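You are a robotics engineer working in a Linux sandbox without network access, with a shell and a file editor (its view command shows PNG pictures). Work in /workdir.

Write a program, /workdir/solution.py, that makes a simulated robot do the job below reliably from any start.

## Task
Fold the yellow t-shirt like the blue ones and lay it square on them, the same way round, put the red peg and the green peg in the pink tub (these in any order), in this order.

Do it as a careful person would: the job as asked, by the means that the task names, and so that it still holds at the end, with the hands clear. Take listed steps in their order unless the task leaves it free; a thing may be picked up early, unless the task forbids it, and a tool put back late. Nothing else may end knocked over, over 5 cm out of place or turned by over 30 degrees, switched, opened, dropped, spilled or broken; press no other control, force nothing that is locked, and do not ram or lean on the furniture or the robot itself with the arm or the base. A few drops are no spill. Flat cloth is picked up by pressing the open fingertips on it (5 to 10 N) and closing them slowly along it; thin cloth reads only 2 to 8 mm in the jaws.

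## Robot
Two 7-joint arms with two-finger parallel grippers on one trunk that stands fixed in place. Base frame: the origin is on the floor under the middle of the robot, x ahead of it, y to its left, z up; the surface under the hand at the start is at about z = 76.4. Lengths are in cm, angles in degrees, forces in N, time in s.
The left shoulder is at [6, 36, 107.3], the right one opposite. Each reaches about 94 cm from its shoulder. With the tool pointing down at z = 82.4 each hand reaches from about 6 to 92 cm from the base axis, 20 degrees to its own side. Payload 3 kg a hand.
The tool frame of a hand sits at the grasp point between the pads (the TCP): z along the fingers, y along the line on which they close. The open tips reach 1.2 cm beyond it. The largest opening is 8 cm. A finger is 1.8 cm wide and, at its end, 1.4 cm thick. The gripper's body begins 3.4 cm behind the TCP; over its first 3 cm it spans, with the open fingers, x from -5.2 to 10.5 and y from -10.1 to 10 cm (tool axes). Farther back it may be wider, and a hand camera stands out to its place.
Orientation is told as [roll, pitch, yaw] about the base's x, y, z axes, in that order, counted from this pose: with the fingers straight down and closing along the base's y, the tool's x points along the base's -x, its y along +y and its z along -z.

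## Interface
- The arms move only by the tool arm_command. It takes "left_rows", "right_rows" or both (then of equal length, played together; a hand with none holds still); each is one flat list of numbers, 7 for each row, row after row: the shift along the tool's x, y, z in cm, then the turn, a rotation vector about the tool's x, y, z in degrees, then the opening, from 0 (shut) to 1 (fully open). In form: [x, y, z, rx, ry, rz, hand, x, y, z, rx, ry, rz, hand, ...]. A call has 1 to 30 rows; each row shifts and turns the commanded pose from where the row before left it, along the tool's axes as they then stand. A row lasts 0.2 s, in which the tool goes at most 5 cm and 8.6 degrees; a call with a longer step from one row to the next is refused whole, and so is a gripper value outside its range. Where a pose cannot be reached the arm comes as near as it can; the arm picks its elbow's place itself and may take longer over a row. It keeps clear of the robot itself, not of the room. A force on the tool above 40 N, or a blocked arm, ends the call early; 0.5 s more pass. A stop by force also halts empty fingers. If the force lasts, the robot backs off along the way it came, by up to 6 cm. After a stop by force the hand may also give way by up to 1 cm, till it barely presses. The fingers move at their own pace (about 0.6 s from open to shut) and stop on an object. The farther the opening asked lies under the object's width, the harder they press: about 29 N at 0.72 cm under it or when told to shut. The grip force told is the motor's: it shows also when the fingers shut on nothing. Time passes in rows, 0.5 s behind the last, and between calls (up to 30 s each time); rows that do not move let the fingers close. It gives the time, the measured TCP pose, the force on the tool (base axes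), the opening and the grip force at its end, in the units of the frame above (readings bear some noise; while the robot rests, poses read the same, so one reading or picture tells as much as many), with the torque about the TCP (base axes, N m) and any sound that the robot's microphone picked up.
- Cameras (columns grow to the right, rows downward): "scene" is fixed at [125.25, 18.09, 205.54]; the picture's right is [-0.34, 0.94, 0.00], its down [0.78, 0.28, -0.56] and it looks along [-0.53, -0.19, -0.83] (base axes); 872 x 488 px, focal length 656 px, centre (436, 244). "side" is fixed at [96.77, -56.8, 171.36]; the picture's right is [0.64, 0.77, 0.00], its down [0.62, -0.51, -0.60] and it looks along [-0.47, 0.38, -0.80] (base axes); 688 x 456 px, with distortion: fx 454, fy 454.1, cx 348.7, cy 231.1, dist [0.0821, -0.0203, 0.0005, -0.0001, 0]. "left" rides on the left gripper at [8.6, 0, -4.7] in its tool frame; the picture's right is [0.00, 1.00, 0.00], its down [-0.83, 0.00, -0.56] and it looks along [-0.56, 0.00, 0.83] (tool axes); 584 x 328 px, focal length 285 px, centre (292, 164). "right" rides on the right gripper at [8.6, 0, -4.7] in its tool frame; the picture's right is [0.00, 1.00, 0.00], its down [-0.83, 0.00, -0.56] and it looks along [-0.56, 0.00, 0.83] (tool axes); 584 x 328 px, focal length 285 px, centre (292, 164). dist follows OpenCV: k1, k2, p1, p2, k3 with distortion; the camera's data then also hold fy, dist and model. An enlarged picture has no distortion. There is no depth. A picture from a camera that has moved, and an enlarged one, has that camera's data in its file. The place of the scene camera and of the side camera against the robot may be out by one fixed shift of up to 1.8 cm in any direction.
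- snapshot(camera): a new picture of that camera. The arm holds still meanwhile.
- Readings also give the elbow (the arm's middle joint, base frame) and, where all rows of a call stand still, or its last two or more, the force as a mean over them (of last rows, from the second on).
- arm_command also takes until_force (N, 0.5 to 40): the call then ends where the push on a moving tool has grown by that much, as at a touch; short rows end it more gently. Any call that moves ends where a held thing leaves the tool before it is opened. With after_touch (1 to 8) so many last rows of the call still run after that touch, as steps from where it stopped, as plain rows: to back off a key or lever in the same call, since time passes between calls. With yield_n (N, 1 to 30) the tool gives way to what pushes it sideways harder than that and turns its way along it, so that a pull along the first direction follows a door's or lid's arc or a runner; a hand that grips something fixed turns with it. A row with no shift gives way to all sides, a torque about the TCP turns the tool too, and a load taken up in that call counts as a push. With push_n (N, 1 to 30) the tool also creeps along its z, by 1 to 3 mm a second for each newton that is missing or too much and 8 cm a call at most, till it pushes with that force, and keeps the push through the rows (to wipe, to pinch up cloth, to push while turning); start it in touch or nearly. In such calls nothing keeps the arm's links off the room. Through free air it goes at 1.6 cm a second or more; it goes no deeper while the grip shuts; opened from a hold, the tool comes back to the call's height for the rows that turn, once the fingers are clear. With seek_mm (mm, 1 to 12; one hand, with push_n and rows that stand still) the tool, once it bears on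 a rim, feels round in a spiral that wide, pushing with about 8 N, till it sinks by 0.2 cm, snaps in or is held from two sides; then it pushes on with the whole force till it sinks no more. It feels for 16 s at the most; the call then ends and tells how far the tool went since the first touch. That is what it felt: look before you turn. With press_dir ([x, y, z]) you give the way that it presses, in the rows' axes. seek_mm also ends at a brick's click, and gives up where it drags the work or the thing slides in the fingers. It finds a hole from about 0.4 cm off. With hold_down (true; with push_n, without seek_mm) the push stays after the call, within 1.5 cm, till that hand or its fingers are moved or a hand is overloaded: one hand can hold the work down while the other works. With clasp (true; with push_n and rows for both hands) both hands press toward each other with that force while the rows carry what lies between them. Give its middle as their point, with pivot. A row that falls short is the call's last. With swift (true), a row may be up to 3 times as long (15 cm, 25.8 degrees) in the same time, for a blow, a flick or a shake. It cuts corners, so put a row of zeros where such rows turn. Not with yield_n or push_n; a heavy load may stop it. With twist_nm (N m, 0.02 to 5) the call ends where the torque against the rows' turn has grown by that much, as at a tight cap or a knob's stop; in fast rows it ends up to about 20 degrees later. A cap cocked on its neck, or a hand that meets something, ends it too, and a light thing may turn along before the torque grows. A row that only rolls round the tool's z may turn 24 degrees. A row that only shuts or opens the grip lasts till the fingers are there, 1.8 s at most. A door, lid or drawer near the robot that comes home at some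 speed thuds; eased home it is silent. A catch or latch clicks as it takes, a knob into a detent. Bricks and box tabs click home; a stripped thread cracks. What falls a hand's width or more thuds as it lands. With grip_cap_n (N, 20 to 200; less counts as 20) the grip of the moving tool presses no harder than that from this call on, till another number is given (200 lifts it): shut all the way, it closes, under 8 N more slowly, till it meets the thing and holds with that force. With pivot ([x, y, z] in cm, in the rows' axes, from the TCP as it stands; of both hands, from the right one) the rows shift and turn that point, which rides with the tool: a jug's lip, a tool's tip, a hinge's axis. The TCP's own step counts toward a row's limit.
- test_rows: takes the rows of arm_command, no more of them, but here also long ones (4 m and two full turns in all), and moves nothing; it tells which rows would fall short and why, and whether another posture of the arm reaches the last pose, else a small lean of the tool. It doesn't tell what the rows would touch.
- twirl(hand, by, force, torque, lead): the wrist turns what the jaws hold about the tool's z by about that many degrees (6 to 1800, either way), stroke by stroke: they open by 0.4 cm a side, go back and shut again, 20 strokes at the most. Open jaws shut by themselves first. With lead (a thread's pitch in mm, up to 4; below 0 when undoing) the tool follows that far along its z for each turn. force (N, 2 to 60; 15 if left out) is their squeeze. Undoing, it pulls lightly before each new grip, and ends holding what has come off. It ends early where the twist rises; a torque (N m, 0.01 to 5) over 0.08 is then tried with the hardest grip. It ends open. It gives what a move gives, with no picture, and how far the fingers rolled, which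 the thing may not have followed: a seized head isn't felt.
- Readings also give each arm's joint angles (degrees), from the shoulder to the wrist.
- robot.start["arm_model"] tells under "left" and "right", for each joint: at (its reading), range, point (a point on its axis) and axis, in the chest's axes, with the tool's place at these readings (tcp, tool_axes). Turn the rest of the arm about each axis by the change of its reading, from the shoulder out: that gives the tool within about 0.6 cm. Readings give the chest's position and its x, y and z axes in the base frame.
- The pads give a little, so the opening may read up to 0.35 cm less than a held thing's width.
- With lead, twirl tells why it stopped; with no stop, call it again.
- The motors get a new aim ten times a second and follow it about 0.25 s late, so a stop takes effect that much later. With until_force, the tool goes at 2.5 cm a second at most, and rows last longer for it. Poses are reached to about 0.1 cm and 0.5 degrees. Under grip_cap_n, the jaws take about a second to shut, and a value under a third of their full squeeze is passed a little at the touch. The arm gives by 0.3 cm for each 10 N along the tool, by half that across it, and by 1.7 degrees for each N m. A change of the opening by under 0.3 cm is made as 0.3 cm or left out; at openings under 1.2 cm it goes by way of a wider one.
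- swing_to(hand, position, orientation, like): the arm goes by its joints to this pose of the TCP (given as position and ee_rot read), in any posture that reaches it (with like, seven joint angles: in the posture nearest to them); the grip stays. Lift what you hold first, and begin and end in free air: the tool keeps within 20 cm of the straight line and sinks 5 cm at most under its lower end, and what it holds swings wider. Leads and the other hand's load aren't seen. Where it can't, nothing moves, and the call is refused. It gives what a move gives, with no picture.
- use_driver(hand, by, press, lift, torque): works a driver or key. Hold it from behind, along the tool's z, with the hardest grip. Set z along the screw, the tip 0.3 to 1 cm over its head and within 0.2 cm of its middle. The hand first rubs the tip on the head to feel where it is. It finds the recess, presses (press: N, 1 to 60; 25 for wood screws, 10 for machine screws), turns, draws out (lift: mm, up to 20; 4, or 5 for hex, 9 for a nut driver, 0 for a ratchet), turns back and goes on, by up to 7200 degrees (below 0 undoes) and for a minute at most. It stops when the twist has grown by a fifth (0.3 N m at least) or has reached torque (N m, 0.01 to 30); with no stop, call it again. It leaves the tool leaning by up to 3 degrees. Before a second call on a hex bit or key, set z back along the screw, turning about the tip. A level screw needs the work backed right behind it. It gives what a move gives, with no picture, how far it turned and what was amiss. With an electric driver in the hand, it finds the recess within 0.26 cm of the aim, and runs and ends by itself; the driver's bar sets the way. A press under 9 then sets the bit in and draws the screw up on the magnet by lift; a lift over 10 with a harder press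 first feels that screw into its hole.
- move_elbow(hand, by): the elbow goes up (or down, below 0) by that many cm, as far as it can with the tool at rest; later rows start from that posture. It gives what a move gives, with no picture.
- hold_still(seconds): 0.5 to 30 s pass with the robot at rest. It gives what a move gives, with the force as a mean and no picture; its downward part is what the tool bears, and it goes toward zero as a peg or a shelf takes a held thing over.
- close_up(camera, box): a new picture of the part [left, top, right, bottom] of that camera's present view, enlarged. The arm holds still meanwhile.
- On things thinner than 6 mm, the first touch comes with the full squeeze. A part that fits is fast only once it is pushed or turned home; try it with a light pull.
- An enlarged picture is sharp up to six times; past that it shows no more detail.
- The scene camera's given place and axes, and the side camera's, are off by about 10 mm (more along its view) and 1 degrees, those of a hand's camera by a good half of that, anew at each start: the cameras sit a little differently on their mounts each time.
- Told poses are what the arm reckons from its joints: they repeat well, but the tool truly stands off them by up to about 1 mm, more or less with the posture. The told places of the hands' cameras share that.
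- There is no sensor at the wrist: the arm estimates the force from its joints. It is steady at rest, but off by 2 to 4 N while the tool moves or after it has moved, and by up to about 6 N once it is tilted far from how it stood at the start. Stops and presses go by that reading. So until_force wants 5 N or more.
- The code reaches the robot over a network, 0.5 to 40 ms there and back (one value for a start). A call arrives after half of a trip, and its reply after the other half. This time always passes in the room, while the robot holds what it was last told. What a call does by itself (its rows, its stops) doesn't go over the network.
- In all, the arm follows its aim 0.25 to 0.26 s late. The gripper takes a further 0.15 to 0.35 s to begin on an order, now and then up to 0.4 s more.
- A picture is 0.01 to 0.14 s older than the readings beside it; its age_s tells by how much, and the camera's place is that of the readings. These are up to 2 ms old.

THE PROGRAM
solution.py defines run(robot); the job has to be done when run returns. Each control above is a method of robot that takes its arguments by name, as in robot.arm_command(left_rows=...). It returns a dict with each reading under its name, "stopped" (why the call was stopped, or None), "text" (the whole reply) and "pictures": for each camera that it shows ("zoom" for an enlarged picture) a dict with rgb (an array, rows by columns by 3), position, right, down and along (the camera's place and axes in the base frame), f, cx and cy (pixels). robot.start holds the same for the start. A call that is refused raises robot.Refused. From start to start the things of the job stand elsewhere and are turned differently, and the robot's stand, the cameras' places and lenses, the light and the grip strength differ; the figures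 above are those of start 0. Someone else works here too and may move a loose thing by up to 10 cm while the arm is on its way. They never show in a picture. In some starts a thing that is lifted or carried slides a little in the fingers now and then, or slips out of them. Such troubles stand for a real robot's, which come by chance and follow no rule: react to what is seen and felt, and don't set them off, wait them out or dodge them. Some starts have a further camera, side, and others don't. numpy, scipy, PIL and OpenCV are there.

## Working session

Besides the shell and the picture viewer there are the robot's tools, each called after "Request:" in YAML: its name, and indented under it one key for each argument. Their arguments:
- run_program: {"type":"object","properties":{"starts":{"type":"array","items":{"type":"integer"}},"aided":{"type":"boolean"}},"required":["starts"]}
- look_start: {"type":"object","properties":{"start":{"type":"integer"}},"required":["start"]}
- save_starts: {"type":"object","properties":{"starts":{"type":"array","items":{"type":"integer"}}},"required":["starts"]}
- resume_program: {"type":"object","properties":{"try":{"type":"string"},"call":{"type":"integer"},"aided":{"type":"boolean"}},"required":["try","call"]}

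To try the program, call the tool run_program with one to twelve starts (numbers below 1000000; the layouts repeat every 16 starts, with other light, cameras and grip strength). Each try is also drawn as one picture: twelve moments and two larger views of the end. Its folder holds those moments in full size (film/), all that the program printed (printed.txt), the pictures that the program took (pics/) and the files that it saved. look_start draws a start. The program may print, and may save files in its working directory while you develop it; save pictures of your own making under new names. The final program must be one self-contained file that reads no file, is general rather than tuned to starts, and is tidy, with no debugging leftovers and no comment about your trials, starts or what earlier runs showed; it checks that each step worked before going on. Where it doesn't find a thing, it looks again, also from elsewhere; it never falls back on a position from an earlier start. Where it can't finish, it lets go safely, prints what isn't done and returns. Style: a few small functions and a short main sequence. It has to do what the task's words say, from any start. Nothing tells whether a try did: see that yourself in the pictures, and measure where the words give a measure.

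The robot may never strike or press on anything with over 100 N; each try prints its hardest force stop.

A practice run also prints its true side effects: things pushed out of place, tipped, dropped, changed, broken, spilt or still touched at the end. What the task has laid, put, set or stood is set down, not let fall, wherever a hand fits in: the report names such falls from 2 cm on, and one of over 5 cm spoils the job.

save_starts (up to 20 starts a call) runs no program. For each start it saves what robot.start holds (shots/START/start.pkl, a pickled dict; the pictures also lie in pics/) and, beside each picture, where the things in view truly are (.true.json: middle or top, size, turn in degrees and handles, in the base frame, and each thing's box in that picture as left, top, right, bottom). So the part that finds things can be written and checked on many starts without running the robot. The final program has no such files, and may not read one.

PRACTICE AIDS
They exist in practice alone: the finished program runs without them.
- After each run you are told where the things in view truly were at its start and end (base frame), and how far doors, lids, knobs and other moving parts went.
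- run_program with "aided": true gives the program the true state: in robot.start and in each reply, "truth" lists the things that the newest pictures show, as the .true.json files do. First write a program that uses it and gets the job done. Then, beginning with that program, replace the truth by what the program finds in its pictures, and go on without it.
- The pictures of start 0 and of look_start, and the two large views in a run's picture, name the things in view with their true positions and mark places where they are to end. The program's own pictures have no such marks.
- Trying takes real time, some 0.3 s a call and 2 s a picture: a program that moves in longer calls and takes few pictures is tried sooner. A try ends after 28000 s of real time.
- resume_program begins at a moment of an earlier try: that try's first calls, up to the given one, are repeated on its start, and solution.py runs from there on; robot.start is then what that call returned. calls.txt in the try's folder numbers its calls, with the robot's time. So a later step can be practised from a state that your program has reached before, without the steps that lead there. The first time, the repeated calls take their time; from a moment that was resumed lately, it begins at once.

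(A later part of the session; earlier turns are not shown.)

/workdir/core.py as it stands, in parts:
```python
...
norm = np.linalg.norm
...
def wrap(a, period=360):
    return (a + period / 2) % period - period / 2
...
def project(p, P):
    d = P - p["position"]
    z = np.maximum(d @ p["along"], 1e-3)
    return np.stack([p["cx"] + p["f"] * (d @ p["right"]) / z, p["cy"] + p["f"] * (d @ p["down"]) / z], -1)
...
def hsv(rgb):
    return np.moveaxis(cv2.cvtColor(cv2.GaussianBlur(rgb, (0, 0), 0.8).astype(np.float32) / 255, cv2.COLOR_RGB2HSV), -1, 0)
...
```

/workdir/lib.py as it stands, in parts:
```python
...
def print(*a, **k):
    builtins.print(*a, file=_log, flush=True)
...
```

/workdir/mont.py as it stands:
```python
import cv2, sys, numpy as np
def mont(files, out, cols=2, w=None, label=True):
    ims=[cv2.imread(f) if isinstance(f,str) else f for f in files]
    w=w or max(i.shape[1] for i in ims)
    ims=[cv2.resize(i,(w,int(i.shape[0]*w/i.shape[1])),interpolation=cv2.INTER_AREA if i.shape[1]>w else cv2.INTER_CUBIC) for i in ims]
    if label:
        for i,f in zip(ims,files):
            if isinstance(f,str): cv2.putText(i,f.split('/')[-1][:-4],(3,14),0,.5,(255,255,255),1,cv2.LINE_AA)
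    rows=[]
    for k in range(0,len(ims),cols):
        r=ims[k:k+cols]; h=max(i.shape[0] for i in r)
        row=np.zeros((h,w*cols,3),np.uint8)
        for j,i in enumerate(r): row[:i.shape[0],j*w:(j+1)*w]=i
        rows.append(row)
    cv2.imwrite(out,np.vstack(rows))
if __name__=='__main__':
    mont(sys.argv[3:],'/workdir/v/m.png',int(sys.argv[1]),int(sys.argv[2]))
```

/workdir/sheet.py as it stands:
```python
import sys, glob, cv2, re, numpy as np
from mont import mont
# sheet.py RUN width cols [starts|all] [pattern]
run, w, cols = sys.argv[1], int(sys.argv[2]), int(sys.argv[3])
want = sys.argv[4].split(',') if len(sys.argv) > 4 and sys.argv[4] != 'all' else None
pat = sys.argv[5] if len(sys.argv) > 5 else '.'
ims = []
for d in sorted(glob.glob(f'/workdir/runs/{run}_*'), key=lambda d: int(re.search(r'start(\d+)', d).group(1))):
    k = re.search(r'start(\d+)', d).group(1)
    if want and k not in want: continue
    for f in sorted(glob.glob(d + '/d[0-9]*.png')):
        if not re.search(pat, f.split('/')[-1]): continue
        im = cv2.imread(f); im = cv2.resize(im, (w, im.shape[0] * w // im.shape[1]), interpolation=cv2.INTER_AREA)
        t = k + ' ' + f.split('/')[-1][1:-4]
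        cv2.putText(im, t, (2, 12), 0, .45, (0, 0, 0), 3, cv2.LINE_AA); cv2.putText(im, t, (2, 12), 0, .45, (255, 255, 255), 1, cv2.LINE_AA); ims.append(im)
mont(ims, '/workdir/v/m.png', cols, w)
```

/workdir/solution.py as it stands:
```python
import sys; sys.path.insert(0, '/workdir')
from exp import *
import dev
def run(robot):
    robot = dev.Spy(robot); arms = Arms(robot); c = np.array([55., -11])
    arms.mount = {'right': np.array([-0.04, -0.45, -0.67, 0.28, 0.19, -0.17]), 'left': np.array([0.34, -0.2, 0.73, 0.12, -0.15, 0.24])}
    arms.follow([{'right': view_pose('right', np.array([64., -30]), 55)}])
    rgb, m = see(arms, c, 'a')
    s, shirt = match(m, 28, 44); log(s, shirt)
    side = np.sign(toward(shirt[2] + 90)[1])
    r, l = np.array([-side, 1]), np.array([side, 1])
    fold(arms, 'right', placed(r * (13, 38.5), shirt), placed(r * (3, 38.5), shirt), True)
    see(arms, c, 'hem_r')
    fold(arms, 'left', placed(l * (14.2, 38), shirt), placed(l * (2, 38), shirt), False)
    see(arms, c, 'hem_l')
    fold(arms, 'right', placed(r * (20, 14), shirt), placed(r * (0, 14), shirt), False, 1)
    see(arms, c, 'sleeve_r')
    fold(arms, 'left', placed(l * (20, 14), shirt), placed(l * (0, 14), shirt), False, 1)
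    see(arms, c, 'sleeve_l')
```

```bash
cd /workdir; python3 sheet.py 005 240 8 0,1,2,3,4,5,7,13; ls runs/005_start3/*.png; cut -c1-230 runs/005_start3/log.txt | head -60; cat runs/005_start3/*.py 2>/dev/null | head -5; ls runs/005_start3
```

```text
runs/005_start3/d01_a.png
runs/005_start3/d02_b.png
runs/005_start3/d03_c.png
runs/005_start3/d04_d.png
runs/005_start3/film.png
#1 t=3.3 real 5 l12: [ 54.6  62.  130.4] [-0. 26.  0.] F0.4 o8.01 r12: [ 55.8 -13.  130.4] [ 0. 26.  0.] F-0.5 o8.01   left joints allow a turn about the tool's z of: [180.0, -160.0] right joints allow a turn about the tool's z of
#2 snapshot {'camera': 'left'} [[41.5, -59.7, 76.7], [46.9, -56.6, 76.6], [49.9, -63.3, 76.5], [41.8, -45.9, 76.6]] [51.0, -53.6, 76.6] 0.22 82.9
#3 snapshot {'camera': 'right'} [[41.5, -59.7, 76.7], [46.9, -56.6, 76.6], [49.9, -63.3, 76.5], [41.8, -45.9, 76.6]] [51.0, -53.6, 76.6] 0.22 82.9
#4 t=5.7 real 10 l8: [ 51.5  57.7 100.1] [  0.  30. -60.] F-0.3 o8.01 r8: [ 52.4  -8.5 100. ] [ 0. 30. 60.] F-0.6 o8.01   left joints allow a turn about the tool's z of: [150.0, -170.0] right joints allow a turn about the tool's z
#5 snapshot {'camera': 'left'} [[41.5, -59.7, 76.7], [46.9, -56.6, 76.6], [49.9, -63.3, 76.5], [41.8, -45.9, 76.6]] [51.0, -53.6, 76.6] 0.22 82.9
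#6 snapshot {'camera': 'right'} [[41.5, -59.7, 76.7], [46.9, -56.6, 76.6], [49.9, -63.3, 76.5], [41.8, -45.9, 76.6]] [51.0, -53.6, 76.6] 0.22 82.9
#7 t=9.4 real 17 l15: [ 51.5  66.5 100. ] [ 0. 30. 60.] F1.3 o8.01 r15: [ 52.5 -17.5 100. ] [ -0.  30. -60.] F-0.6 o8.01   left joints allow a turn about the tool's z of: [230.0, -110.0] right joints allow a turn about the tool's 
#8 snapshot {'camera': 'left'} [[41.5, -59.7, 76.7], [46.9, -56.6, 76.6], [49.9, -63.3, 76.5], [41.8, -45.9, 76.6]] [51.0, -53.6, 76.6] 0.22 82.9
#9 snapshot {'camera': 'right'} [[41.5, -59.7, 76.7], [46.9, -56.6, 76.6], [49.9, -63.3, 76.5], [41.8, -45.9, 76.6]] [51.0, -53.6, 76.6] 0.22 82.9
#10 t=11.6 real 21 l8: [43.6 62.  97.7] [ 0. -0. -0.] F0.4 o8.01 r8: [ 44.6 -12.9  97.7] [-0. -0.  0.] F-0.6 o8.01   left joints allow a turn about the tool's z of: [180.0, -150.0] right joints allow a turn about the tool's z of: 
#11 snapshot {'camera': 'left'} [[41.5, -59.7, 76.7], [46.9, -56.6, 76.6], [49.9, -63.3, 76.5], [41.8, -45.9, 76.6]] [51.0, -53.6, 76.6] 0.22 82.9
#12 snapshot {'camera': 'right'} [[41.5, -59.7, 76.7], [46.9, -56.6, 76.6], [49.9, -63.3, 76.5], [41.8, -45.9, 76.6]] [51.0, -53.6, 76.6] 0.22 82.9
#13 t=15.3 real 38 l15: [ 40.1  47.9 111.3] [ 0. -0.  0.] F-0.4 o3.99 r15: [ 46.2 -61.2  80.9] [ 0. -0. -0.] F1.4 o3.99   left joints allow a turn about the tool's z of: [250.0, -200.0] right joints allow a turn about the tool's z
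#14 t=20.9 real 123 r1: [ 46.3 -61.2  80.9] [ 0. -0. -0.] F0.2 o0.69   right joints allow a turn about the tool's z of: [190.0, -220.0]
#15 t=24.0 real 182 r13: [ 50.1 -45.9 128.3] [-0. -0. -0.] F-0.2 o0.66   right joints allow a turn about the tool's z of: [130.0, -250.0]
#16 t=28.5 real 263 r16: [49.8  9.2 80.7] [0. 0. 0.] F1.0 o0.69   right joints allow a turn about the tool's z of: [100.0, -290.0]
#17 t=30.4 real 288 r1: [49.8  9.2 80.7] [ 0.  0. -0.] F1.0 o5.58   right joints allow a turn about the tool's z of: [100.0, -290.0]
#18 t=34.1 real 307 l13: [ 40.   47.9 111.4] [ 0. -0.  0.] F-0.5 o8.01 r13: [ 55.9 -10.2 130.3] [ 0. 26.  0.] F0.9 o7.98   left joints allow a turn about the tool's z of: [250.0, -200.0] right joints allow a turn about the tool's 
#19 snapshot {'camera': 'right'} [[42.7, -9.5, 76.6], [50.7, -0.7, 79.9], [52.6, -6.6, 79.6], [44.1, -20.4, 77.0]] [52.3, -8.9, 77.2] 0.3 83.0
#20 t=37.7 real 316 r12: [ 45.8 -18.4  79.7] [ 0.  0. 56.] F1.2 o3.66   right joints allow a turn about the tool's z of: [200.0, -220.0]
#21 t=40.6 real 350 r4: [ 45.8 -18.4  78. ] [ 0.  0. 56.] F7.7 o0.33 {'push_n': 7}  right joints allow a turn about the tool's z of: [200.0, -220.0]
#22 t=44.5 real 399 r17: [ 49.7 -46.  128.2] [ 0. -0. -0.] F-0.4 o0.33   right joints allow a turn about the tool's z of: [140.0, -250.0]
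#23 t=48.2 real 439 r16: [49.7  9.1 80.5] [ 0.  0. -0.] F-2.5 o0.3   right joints allow a turn about the tool's z of: [100.0, -290.0]
#24 t=50.2 real 459 r1: [49.7  9.1 80.5] [0. 0. 0.] F-0.2 o5.55   right joints allow a turn about the tool's z of: [100.0, -290.0]
#25 t=54.1 real 474 l13: [ 40.   48.1 111.4] [-0.  0.  0.] F1.1 o8.01 r13: [ 55.7  -9.9 130.3] [ 0. 26.  0.] F0.1 o7.95   left joints allow a turn about the tool's z of: [250.0, -200.0] right joints allow a turn about the tool's z
#26 snapshot {'camera': 'right'} [[53.8, -15.4, 76.6], [56.0, -30.2, 76.6], [54.7, -34.5, 76.9], [47.3, 9.7, 77.6]] [44.7, -11.4, 78.8] 0.4 80.1
#27 t=58.0 real 485 l14: [50.2  8.3 79.5] [  0.   0. -52.] F1.4 o3.57 r14: [ 56.9 -32.7  79.7] [ 1.  0. 94.] F-1.8 o3.6   left joints allow a turn about the tool's z of: [230.0, -180.0] right joints allow a turn about the tool's z
#28 t=60.7 real 520 l4: [50.3  8.3 78. ] [ -0.   0. -52.] F7.1 o0.45 r4: [ 57.  -32.6  77.9] [ 0.  0. 94.] F6.3 o0.3 {'push_n': 7}  left joints allow a turn about the tool's z of: [230.0, -180.0] right joints allow a turn about th
#29 t=64.6 real 565 l13: [ 34.    9.2 112.1] [  0.   0. -61.] F-0.3 o0.45 r13: [ 34.1 -33.1 112.2] [ 0. -0. 84.] F-1.1 o0.3   left joints allow a turn about the tool's z of: [250.0, -190.0] right joints allow a turn about the tool
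#30 snapshot {'camera': 'left'} [[37.4, 4.2, 81.0], [37.0, -25.9, 80.3], [34.0, -34.8, 109.6], [32.6, 11.7, 112.3]] [31.6, -10.2, 101.4] 0.19 112.8
#31 snapshot {'camera': 'right'} [[37.0, 4.2, 81.0], [36.6, -25.9, 80.3], [34.0, -34.8, 109.6], [32.6, 11.7, 112.3]] [31.5, -10.2, 101.5] 0.19 112.8
#32 snapshot {'camera': 'scene'} [[36.7, 4.2, 80.9], [36.1, -25.9, 80.3], [34.0, -34.8, 109.6], [32.6, 11.7, 112.3]] [31.3, -10.2, 101.5] 0.19 112.8
#33 t=68.3 real 619 l12: [67.   9.2 79.4] [  0.   0. -61.] F-0.3 o0.45 r12: [ 66.9 -33.2  79.5] [-0.  0. 84.] F0.3 o0.3   left joints allow a turn about the tool's z of: [200.0, -180.0] right joints allow a turn about the tool's z
#34 t=70.6 real 641 l1: [66.9  9.3 79.3] [  0.   0. -61.] F0.7 o4.05 r1: [ 66.8 -33.2  79.5] [-0.  0. 84.] F0.2 o3.99   left joints allow a turn about the tool's z of: [200.0, -180.0] right joints allow a turn about the tool's z o
#35 t=74.3 real 655 l14: [ 40.   48.  111.3] [-0.  0.  0.] F1.1 o8.01 r14: [ 55.6 -10.1 130.4] [ 0. 26. -0.] F-0.5 o8.01   left joints allow a turn about the tool's z of: [250.0, -200.0] right joints allow a turn about the tool's 
#36 snapshot {'camera': 'right'} [[38.8, 5.2, 77.3], [37.6, -26.5, 76.7], [64.9, -35.0, 76.8], [65.1, 11.8, 77.6]] [57.4, -10.2, 77.0] 0.71 79.4
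match (0.678556501865387, array([37.7, -7. ]), 172) (0.8529338836669922, array([ 80. , -13.6]), 356)
#37 t=78.8 real 664 l14: [42.9  2.1 79.5] [  0.   0. -94.] F1.0 o3.57 r14: [ 40.9 -24.   79.7] [ 0.  0. 86.] F-0.9 o3.63   left joints allow a turn about the tool's z of: [200.0, -210.0] right joints allow a turn about the tool's 
#38 t=81.7 real 688 l4: [42.9  2.  77.8] [  0.   0. -94.] F8.9 o0.0 r4: [ 41.  -24.   77.9] [ 0.  0. 86.] F5.0 o0.0 {'push_n': 7}  left joints allow a turn about the tool's z of: [200.0, -210.0] right joints allow a turn about the
#39 t=86.0 real 700 l15: [ 34.2   3.1 119.1] [ -0.  -0. -90.] F-1.0 o0.0 r15: [ 34.2 -22.9 119.1] [ 0.  0. 90.] F-0.1 o0.0   left joints allow a turn about the tool's z of: [170.0, -220.0] right joints allow a turn about the tool'
#40 snapshot {'camera': 'left'} [[38.8, 5.2, 77.2], [37.6, -26.5, 76.7], [64.9, -35.0, 76.8], [65.1, 11.8, 77.6]] [57.4, -10.2, 77.0] 0.71 79.4
#41 snapshot {'camera': 'right'} [[38.8, 5.2, 77.2], [37.6, -26.5, 76.7], [64.9, -35.0, 76.8], [65.1, 11.8, 77.6]] [57.4, -10.2, 77.0] 0.71 79.4
#42 snapshot {'camera': 'scene'} [[38.8, 5.2, 77.2], [37.6, -26.5, 76.7], [64.9, -35.0, 76.8], [65.1, 11.8, 77.6]] [57.4, -10.2, 77.0] 0.71 79.4
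#43 t=90.3 real 711 l15: [74.   3.  79.5] [ -0.   0. -90.] F1.0 o0.0 r15: [ 73.9 -23.   79.4] [ 0.  0. 90.] F-0.3 o0.0   left joints allow a turn about the tool's z of: [160.0, -200.0] right joints allow a turn about the tool's z 
#44 t=92.2 real 714 l1: [73.9  3.1 79.4] [ -0.   0. -90.] F0.8 o3.99 r1: [ 73.9 -23.   79.4] [ 0.  0. 90.] F-0.1 o3.99   left joints allow a turn about the tool's z of: [160.0, -200.0] right joints allow a turn about the tool's z 
#45 t=95.8 real 722 l16: [ 45.   41.1 108.1] [ -0.  -0. -14.] F0.5 o8.01 r16: [ 63.1 -12.4 122.8] [ 3. 22. 18.] F-0.4 o8.01   right hand out of reach, approached as far as the arm can: row 14 (row 14: the arm is stretched; short b
#46 snapshot {'camera': 'right'} [[38.8, 5.2, 77.2], [37.6, -26.5, 76.7], [64.9, -35.0, 76.8], [65.1, 11.8, 77.6]] [57.4, -10.2, 77.0] 0.71 79.4
#47 close_up {'camera': 'right', 'box': [120, 20, 464, 250]} [[38.8, 5.2, 77.2], [37.6, -26.5, 76.7], [64.9, -35.0, 76.8], [65.1, 11.8, 77.6]] [57.4, -10.2, 77.0] 0.71 79.4
import sys; sys.path.insert(0, '/workdir')
from core import *
import dev
def look(arms, xy, hand='right'):
    o = 'left' if hand == 'right' else 'right'
calls.txt
d01_a.png
d02_b.png
d03_c.png
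d04_d.png
film
film.png
log.txt
pics
printed.txt
solution.py
truth002.json
truth003.json
truth005.json
truth006.json
truth008.json
truth009.json
truth011.json
truth012.json
truth019.json
truth026.json
truth030.json
truth031.json
truth032.json
truth036.json
truth040.json
truth041.json
truth042.json
truth046.json
truth047.json
```

View /workdir/v/m.png

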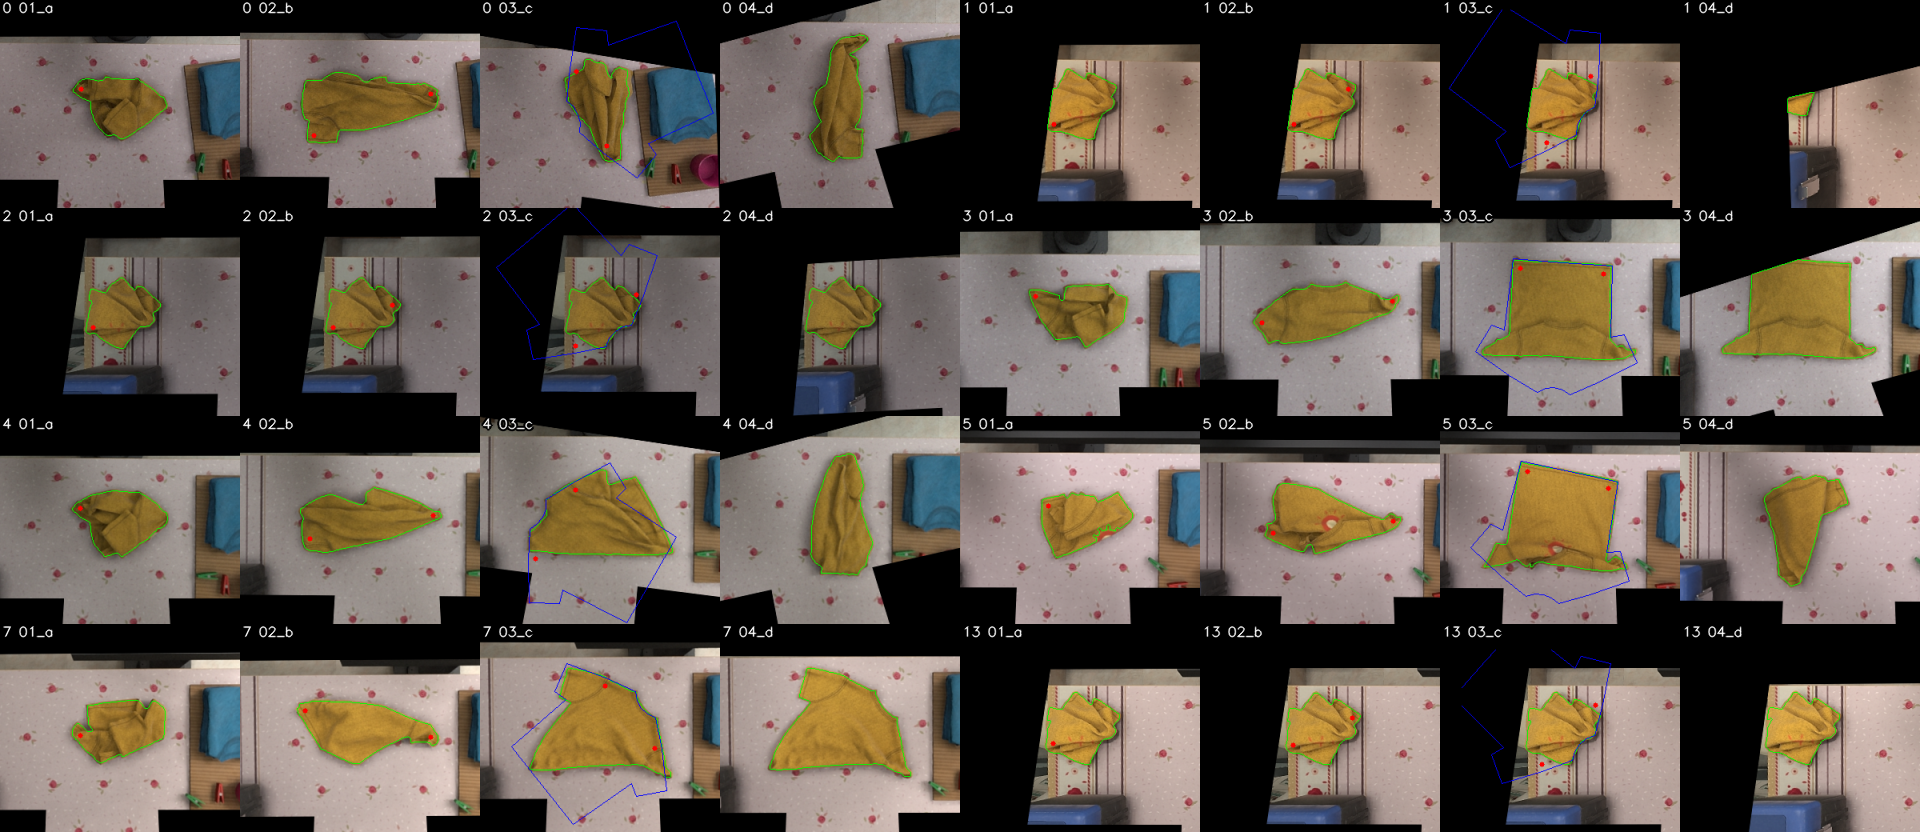

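```bash
cd /workdir; python3 - <<'E'
import glob,cv2
from mont import mont
fs=[]
for r in ['006','008','009','010','011','012']:
    for f in sorted(glob.glob(f'runs/{r}_*/d[0-9]*.png')):
        im=cv2.imread(f); im=cv2.resize(im,(280,im.shape[0]*280//im.shape[1]))
        cv2.putText(im,r+' '+f.split('/')[-1][1:-4],(2,14),0,.5,(255,255,255),1,cv2.LINE_AA); fs.append(im)
mont(fs,'v/m.png',7,280)
E
for r in 009 010 011; do echo == $r; cat runs/${r}_*/solution.py | tail -n +4; done
```

```text
== 009
def see(arms, c, name, h=58):
    rgb = plan_view(arms.look('right', c, h)); m = yellow(rgb); show(name, rgb, m); return rgb, m
def fold(arms, hand, a, b, across, thick=.4, bite=3.0):
    d = unit(b - a); L = norm(b - a)
    yaw = near_yaw(hand, a, heading(d) + 90, 180) if across else near_yaw(hand, a, heading(d) + 180)
    pinch(arms, {hand: pose(a, 1.5, yaw)}, bite, thick, {hand: d * bite / 2} if across else None)
    a = arms.pose(hand)[:2]; L = norm(b - a); lean = 22 if across else 35
    arms.follow([{hand: pose(a + f * (b - a), 1.5 + hh, yaw, -lean * min(1, 1.5 * f) * d), 'step': 2.5} for f, hh in ((.15, .25 * L), (.5, .42 * L), (.85, .25 * L + .5), (1, 1.6))])
    arms.robot.snapshot(camera='scene')
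    arms.jaws([hand], 3)
def run(robot):
    robot = dev.Spy(robot); arms = Arms(robot); c = np.array([47., -39])
    calibrate_cameras(arms, {'right': np.array([68., -42]), 'left': np.array([50., 36])})
    rgb, m = see(arms, c, 'a')
    s, shirt = match(m, -3, 12); log(s, shirt)
    P = sorted(placed([(-12.5, 6.4), (12.5, 6.4)], shirt), key=lambda p: -p[1]); span = norm(P[0] - P[1])
    for al, ar in ((12, 0), (12, -12), (0, -12), (0, -20), (18, -20)):
        spots = {'left': pair(*P, 1.5, al)['left'], 'right': pair(*P, 1.5, ar)['right']}
        if arms.reaches(approach(arms, spots, 3.4, .4)): break
    log(al, ar)
    pinch(arms, spots, thick=.4)
    arms.follow([{h: raised(arms.pose(h), 20) for h in HANDS}, abreast(np.array([42., -39]), span, 42), abreast(np.array([30., -39]), span, 40)])
    robot.snapshot(camera='scene')
    arms.follow([abreast(np.array([32., -39]), span, 33), {**abreast(np.array([64., -39]), span, 3), 'step': 4}])
    arms.jaws(HANDS, 3.4)
    rgb, m = see(arms, c, 'b')
    s, shirt = match(m, -3, 44); log(s, shirt); show('fit', rgb, m, [placed(OUTLINE, shirt)])
    if s < .75: return
    side = np.sign(toward(shirt[2] + 90)[1])
    r, l = np.array([-side, 1]), np.array([side, 1])
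    fold(arms, 'right', placed(r * (20, 15), shirt), placed(r * (1, 15), shirt) * 1, True)
    see(arms, c, 'sleeve_r')
    fold(arms, 'right', placed(l * (14.2, 38), shirt), placed(l * (3, 38), shirt), False)
    see(arms, c, 'hem_l')
== 010
def run(robot):
    robot = dev.Spy(robot); arms = Arms(robot); c = np.array([47., -39])
    arms.mount = {'right': np.array([-0.02, 0.67, 0.09, -0.61, 0.12, -0.01]), 'left': np.array([0.38, -0.47, 0.71, -0.26, -0.12, -0.37])}
    arms.follow([{'right': view_pose('right', np.array([60., -42]), 55)}])
    rgb, m = see(arms, c, 'a')
    s, shirt = match(m, -3, 12); log(s, shirt)
    for U in (18, 15.5):
        P = upper(m, shirt, U); v = local(np.array(P), shirt)[:, 1].mean()
        hold(arms, P); lay(arms, norm(P[0] - P[1]) + 1.5, 41 - v, 70, 31, -42 if U > 17 else -40.5, v)
        rgb, m = see(arms, c, f'U{U}')
        s, shirt = match(m, -3, 44); log(s, shirt); show('fit', rgb, m, [placed(OUTLINE, shirt)])
        if s > .85: break
    if s < .7: return
    side = np.sign(toward(shirt[2] + 90)[1])
    r, l = np.array([-side, 1]), np.array([side, 1])
    fold(arms, 'right', placed(r * (20, 15), shirt), placed(r * (1, 15), shirt) * 1, True)
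    see(arms, c, 'sleeve_r')
    fold(arms, 'right', placed(l * (14.2, 38), shirt), placed(l * (3, 38), shirt), False)
    see(arms, c, 'hem_l')
== 011
def run(robot):
    robot = dev.Spy(robot); arms = Arms(robot); c = np.array([47., -39])
    arms.mount = {'right': np.array([-0.02, 0.67, 0.09, -0.61, 0.12, -0.01]), 'left': np.array([0.38, -0.47, 0.71, -0.26, -0.12, -0.37])}
    arms.follow([{'right': view_pose('right', np.array([60., -42]), 55)}])
    rgb, m = see(arms, c, 'a')
    s, shirt = match(m, -3, 12); log(s, shirt)
    for U in (18, 15.5):
        P = upper(m, shirt, U); v = local(np.array(P), shirt)[:, 1].mean()
        hold(arms, P); lay(arms, norm(P[0] - P[1]) + 1.5, 41 - v, 70, 31, -42 if U > 17 else -40.5, v)
        rgb, m = see(arms, c, f'U{U}')
        s, shirt = match(m, -3, 44); log(s, shirt); show('fit', rgb, m, [placed(OUTLINE, shirt)])
        if s > .85: break
    if s < .7: return
    side = np.sign(toward(shirt[2] + 90)[1])
    r, l = np.array([-side, 1]), np.array([side, 1])
    fold(arms, 'right', placed(r * (20, 15), shirt), placed(r * (1, 15), shirt) * 1, True)
    see(arms, c, 'sleeve_r')
    fold(arms, 'right', placed(l * (14.2, 38), shirt), placed(l * (3, 38), shirt), False)
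    see(arms, c, 'hem_l')
```

View /workdir/v/m.png

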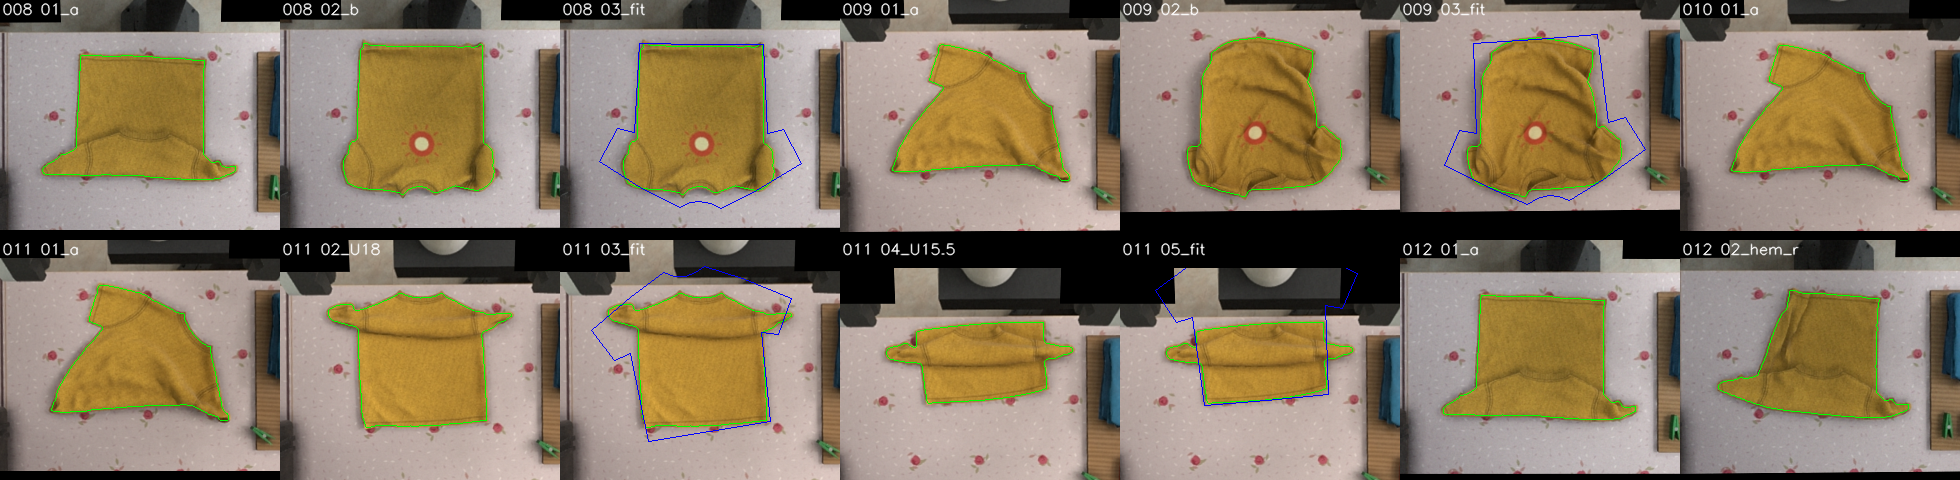

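```bash
cd /workdir; cat > /tmp/col.py <<'E'
import sys; sys.path.insert(0,'/workdir')
import glob,json,cv2,numpy as np,re
from core import *
from mont import mont
def load(f):
    j=json.load(open(f[:-4]+'.json')); j={k:(np.array(v) if isinstance(v,list) else v) for k,v in j.items()}
    j['rgb']=cv2.imread(f)[:,:,::-1].copy(); return j
print(json.load(open(glob.glob('/workdir/runs/005_start3/pics/002_left.json')[0])))
ims=[]
for k in range(16):
    T={}
    for f in glob.glob(f'/workdir/shots/{k}/pics/*.true.json'):
        for t in json.load(open(f))['things']: T[t['name']]=t
    b=np.array(T['washing board']['centre'][:2]) if 'washing board' in T else None
    print(k,b,[(n[:3],np.round(np.array(T[n]['centre'])-[*b,76.4],1).tolist(),T[n]['yaw'],T[n].get('tilt')) for n in('red peg','green peg','peg tub') if n in T and b is not None])
E
python3 /tmp/col.py; ls runs/007_start0/pics runs/007_start0
```

```text
{'position': [48.92, 62.02, 138.4], 'right': [-0.0017, 1.0, -0.0034], 'down': [0.9899, 0.0021, 0.1417], 'along': [0.1417, -0.0032, -0.9899], 'f': 285.4, 'cx': 292.0, 'cy': 164.0, 'age_s': 0.044}
0 [62. 29.] [('red', [13.8, -1.7, 1.6], 8.0, 0), ('gre', [11.8, -9.5, 1.6], -11.0, 0), ('peg', [11.7, 7.3, 2.8], -69.0, 0)]
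1 [52.  38.5] [('red', [15.5, -1.4, 1.6], -156.0, 0), ('gre', [12.9, -11.0, 1.4], -86.0, 11), ('peg', [12.0, 8.5, 2.8], -79.0, 0)]
2 [52. 35.] [('red', [14.3, -13.7, 0.8], -9.0, 90), ('gre', [14.6, -3.0, 1.6], 145.0, 0), ('peg', [13.5, 6.0, 2.8], -90.0, 0)]
3 [57. 30.] [('red', [13.5, -3.5, 1.6], 0.0, 0), ('gre', [13.5, -8.5, 1.6], 0.0, 0), ('peg', [13.5, 6.0, 2.8], -90.0, 0)]
4 [57. 40.] [('red', [13.5, -3.5, 1.6], 0.0, 0), ('gre', [10.7, -9.0, 1.6], 91.0, 0), ('peg', [13.5, 6.0, 2.8], -90.0, 0)]
5 [47. 40.] [('red', [15.9, -6.6, 1.6], 90.0, 0), ('gre', [9.7, -12.9, 1.4], 51.0, 14), ('peg', [13.5, 6.0, 2.8], -90.0, 0)]
6 [52. 36.] [('red', [15.7, -10.5, 1.6], 72.0, 0), ('gre', [10.2, -13.2, 1.4], -115.0, 11), ('peg', [13.6, 5.8, 2.8], -91.0, 0)]
7 [47.  0.] [('red', [13.5, -3.5, 1.6], 0.0, 0), ('gre', [15.7, -11.1, 1.6], 56.0, 0), ('peg', [13.5, 6.0, 2.8], -90.0, 0)]
8 [56.9 38. ] [('red', [15.8, -3.4, 1.6], 154.0, 0), ('gre', [13.1, -10.9, 1.6], 154.0, 0), ('peg', [13.4, 6.2, 2.8], -89.0, 0)]
9 [47. 40.] [('red', [15.2, -5.0, 1.6], 179.0, 0), ('gre', [8.8, -9.8, 1.6], 102.0, 0), ('peg', [13.5, 6.0, 2.8], -90.0, 0)]
10 [47.  40.1] [('red', [10.5, -14.2, 0.8], 168.0, 90), ('gre', [11.4, -3.0, 1.6], -153.0, 0), ('peg', [13.2, 6.6, 2.8], -87.0, 0)]
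11 [61.9 37.2] [('red', [13.2, -4.4, 1.6], -4.0, 0), ('gre', [12.8, -13.8, 1.4], -79.0, 12), ('peg', [13.9, 5.1, 2.8], -94.0, 0)]
12 [67. 30.] [('red', [13.5, -3.5, 1.6], 0.0, 0), ('gre', [12.2, -11.3, 1.6], -63.0, 0), ('peg', [13.5, 6.0, 2.8], -90.0, 0)]
13 [46.9  9.6] [('red', [13.4, -4.0, 1.6], -2.0, 0), ('gre', [9.8, -11.7, 1.6], -3.0, 0), ('peg', [15.0, 5.3, 2.8], -174.0, 0)]
14 [47.  0.] [('red', [13.5, -3.5, 1.6], 0.0, 0), ('gre', [14.4, -10.9, 1.6], -168.0, 0), ('peg', [13.5, 6.0, 2.8], -90.0, 0)]
15 [62. 35.] [('red', [13.5, -3.5, 1.6], 0.0, 0), ('gre', [12.0, -11.2, 1.6], 133.0, 0), ('peg', [13.5, 6.0, 2.8], -90.0, 0)]
runs/007_start0:
calls.txt
film
film.png
log.txt
pics
printed.txt
res.json
solution.py

runs/007_start0/pics:
000_left.json
000_left.png
000_right.json
000_right.png
000_scene.json
000_scene.png
000_side.json
000_side.png
```

```bash
cd /workdir; cat > /tmp/col.py <<'E'
import sys; sys.path.insert(0,'/workdir')
import glob,json,cv2,numpy as np,re
from core import *
from mont import mont
def load(f):
    j=json.load(open(f[:-4]+'.json')); j={k:(np.array(v) if isinstance(v,list) else v) for k,v in j.items()}
    j['rgb']=cv2.imread(f)[:,:,::-1].copy(); return j
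ims=[]
for k in range(16):
    T={}
    for f in glob.glob(f'/workdir/shots/{k}/pics/*.true.json'):
        for t in json.load(open(f))['things']: T[t['name']]=t
    out=[]
    for n in ('red peg','green peg','peg tub'):
        c=np.array(T[n]['centre']); best=None
        for f in glob.glob(f'/workdir/runs/00[345]_start{k}/pics/*_[lr]*t.png')+glob.glob(f'/workdir/shots/{k}/pics/*_[lr]*t.png'):
            p=load(f); uv=project(p,c); d=norm(c-p['position'])
            if 20<uv[0]<564 and 20<uv[1]<260 and (best is None or d<best[0]): best=(d,p,uv)
        if best is None: ims.append(np.zeros((100,100,3),np.uint8)); continue
        d,p,uv=best; r=int(285*6/d); u,v=uv.astype(int)
        crop=np.pad(p['rgb'],((r,r),(r,r),(0,0)))[v:v+2*r,u:u+2*r]
        h,s,vv=hsv(crop); 
        m={'red peg':((h<18)|(h>345))&(s>.55),'green peg':(h>80)&(h<175)&(s>.3),'peg tub':(h>300)&(h<350)&(s>.5)}[n]
        if m.sum()>5: out.append(f"{n[:3]} h{np.percentile(wrap(h[m]-(0 if n=='red peg' else 180))+(0 if n=='red peg' else 180),[10,50,90]).round()} s{np.percentile(s[m],[10,50]).round(2).tolist()} v{np.percentile(vv[m],[10,50]).round(2).tolist()}")
        ims.append(cv2.resize(crop[:,:,::-1],(160,160)))
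    print(k,*out)
mont(ims,'/workdir/v/m.png',12,160)
E
cd /tmp && python3 /tmp/col.py 2>&1 | sed 's/00000[0-9]*//g; s/99999[0-9]*//g'
```

```text
0 red h[ 4.  7. 15.] s[0.66, 0.72] v[0.19, 0.35] gre h[ 92. 123. 132.] s[0.4, 0.51] v[0.21, 0.34] peg h[336. 339. 342.] s[0.68, 0.77] v[0.2, 0.3]
1 red h[ 5.  8. 15.] s[0.63, 0.69] v[0.38, 0.53] gre h[ 98. 120. 129.] s[0.34, 0.47] v[0.33, 0.46] peg h[338. 340. 343.] s[0.66, 0.74] v[0.27, 0.4]
2 red h[1. 2. 3.] s[0.61, 0.72] v[0.5, 0.55] gre h[ 93. 124. 134.] s[0.4, 0.56] v[0.13, 0.25] peg h[333. 335. 342.] s[0.69, 0.8] v[0.21, 0.32]
3 red h[ 2.  6. 15.] s[0.59, 0.69] v[0.16, 0.33] gre h[ 89. 129. 138.] s[0.38, 0.52] v[0.19, 0.35] peg h[331. 333. 344.] s[0.68, 0.78] v[0.23, 0.33]
4 red h[-5.  6. 14.] s[0.6, 0.71] v[0.21, 0.38] gre h[ 95. 125. 133.] s[0.42, 0.58] v[0.18, 0.29] peg h[334. 336. 346.] s[0.69, 0.8] v[0.25, 0.36]
5 red h[ 3.  6. 15.] s[0.6, 0.69] v[0.34, 0.49] gre h[104. 128. 133.] s[0.36, 0.49] v[0.21, 0.4] peg h[335. 336. 338.] s[0.68, 0.75] v[0.26, 0.36]
6 red h[ 3.  6. 13.] s[0.62, 0.71] v[0.28, 0.37] gre h[111. 129. 133.] s[0.36, 0.49] v[0.25, 0.35] peg h[335. 337. 343.] s[0.72, 0.79] v[0.23, 0.31]
7 red h[-1.  6. 15.] s[0.62, 0.71] v[0.24, 0.46] gre h[100. 125. 130.] s[0.42, 0.54] v[0.3, 0.38] peg h[337. 340. 344.] s[0.73, 0.79] v[0.24, 0.41]
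8 red h[ 1.  5. 13.] s[0.6, 0.75] v[0.2, 0.3] gre h[ 99. 131. 137.] s[0.38, 0.53] v[0.13, 0.33] peg h[331. 333. 342.] s[0.69, 0.78] v[0.27, 0.39]
9 red h[ 4.  7. 15.] s[0.62, 0.69] v[0.32, 0.58] gre h[ 92. 124. 131.] s[0.42, 0.48] v[0.37, 0.55] peg h[337. 339. 342.] s[0.68, 0.75] v[0.28, 0.43]
10 red h[4. 4. 5.] s[0.62, 0.76] v[0.43, 0.52] gre h[ 90. 113. 126.] s[0.44, 0.5] v[0.15, 0.31] peg h[338. 339. 346.] s[0.71, 0.8] v[0.25, 0.36]
11 red h[ 4.  7. 16.] s[0.63, 0.7] v[0.39, 0.58] gre h[107. 123. 130.] s[0.36, 0.48] v[0.29, 0.4] peg h[336. 338. 342.] s[0.68, 0.78] v[0.35, 0.5]
12 red h[ 4.  8. 16.] s[0.65, 0.74] v[0.25, 0.38] gre h[ 96. 120. 129.] s[0.37, 0.51] v[0.16, 0.29] peg h[337. 339. 346.] s[0.71, 0.83] v[0.23, 0.33]
13 red h[-10.   6.  14.] s[0.62, 0.71] v[0.28, 0.45] gre h[ 93. 126. 132.] s[0.38, 0.48] v[0.31, 0.49] peg h[335. 336. 346.] s[0.7, 0.79] v[0.31, 0.45]
14 red h[ 3.  6. 15.] s[0.6, 0.68] v[0.31, 0.47] gre h[ 94. 124. 132.] s[0.4, 0.48] v[0.23, 0.37] peg h[335. 338. 340.] s[0.67, 0.75] v[0.28, 0.39]
15 red h[ 4.  8. 16.] s[0.63, 0.73] v[0.32, 0.51] gre h[101. 124. 132.] s[0.39, 0.52] v[0.15, 0.32] peg h[335. 337. 345.] s[0.7, 0.79] v[0.31, 0.44]
```

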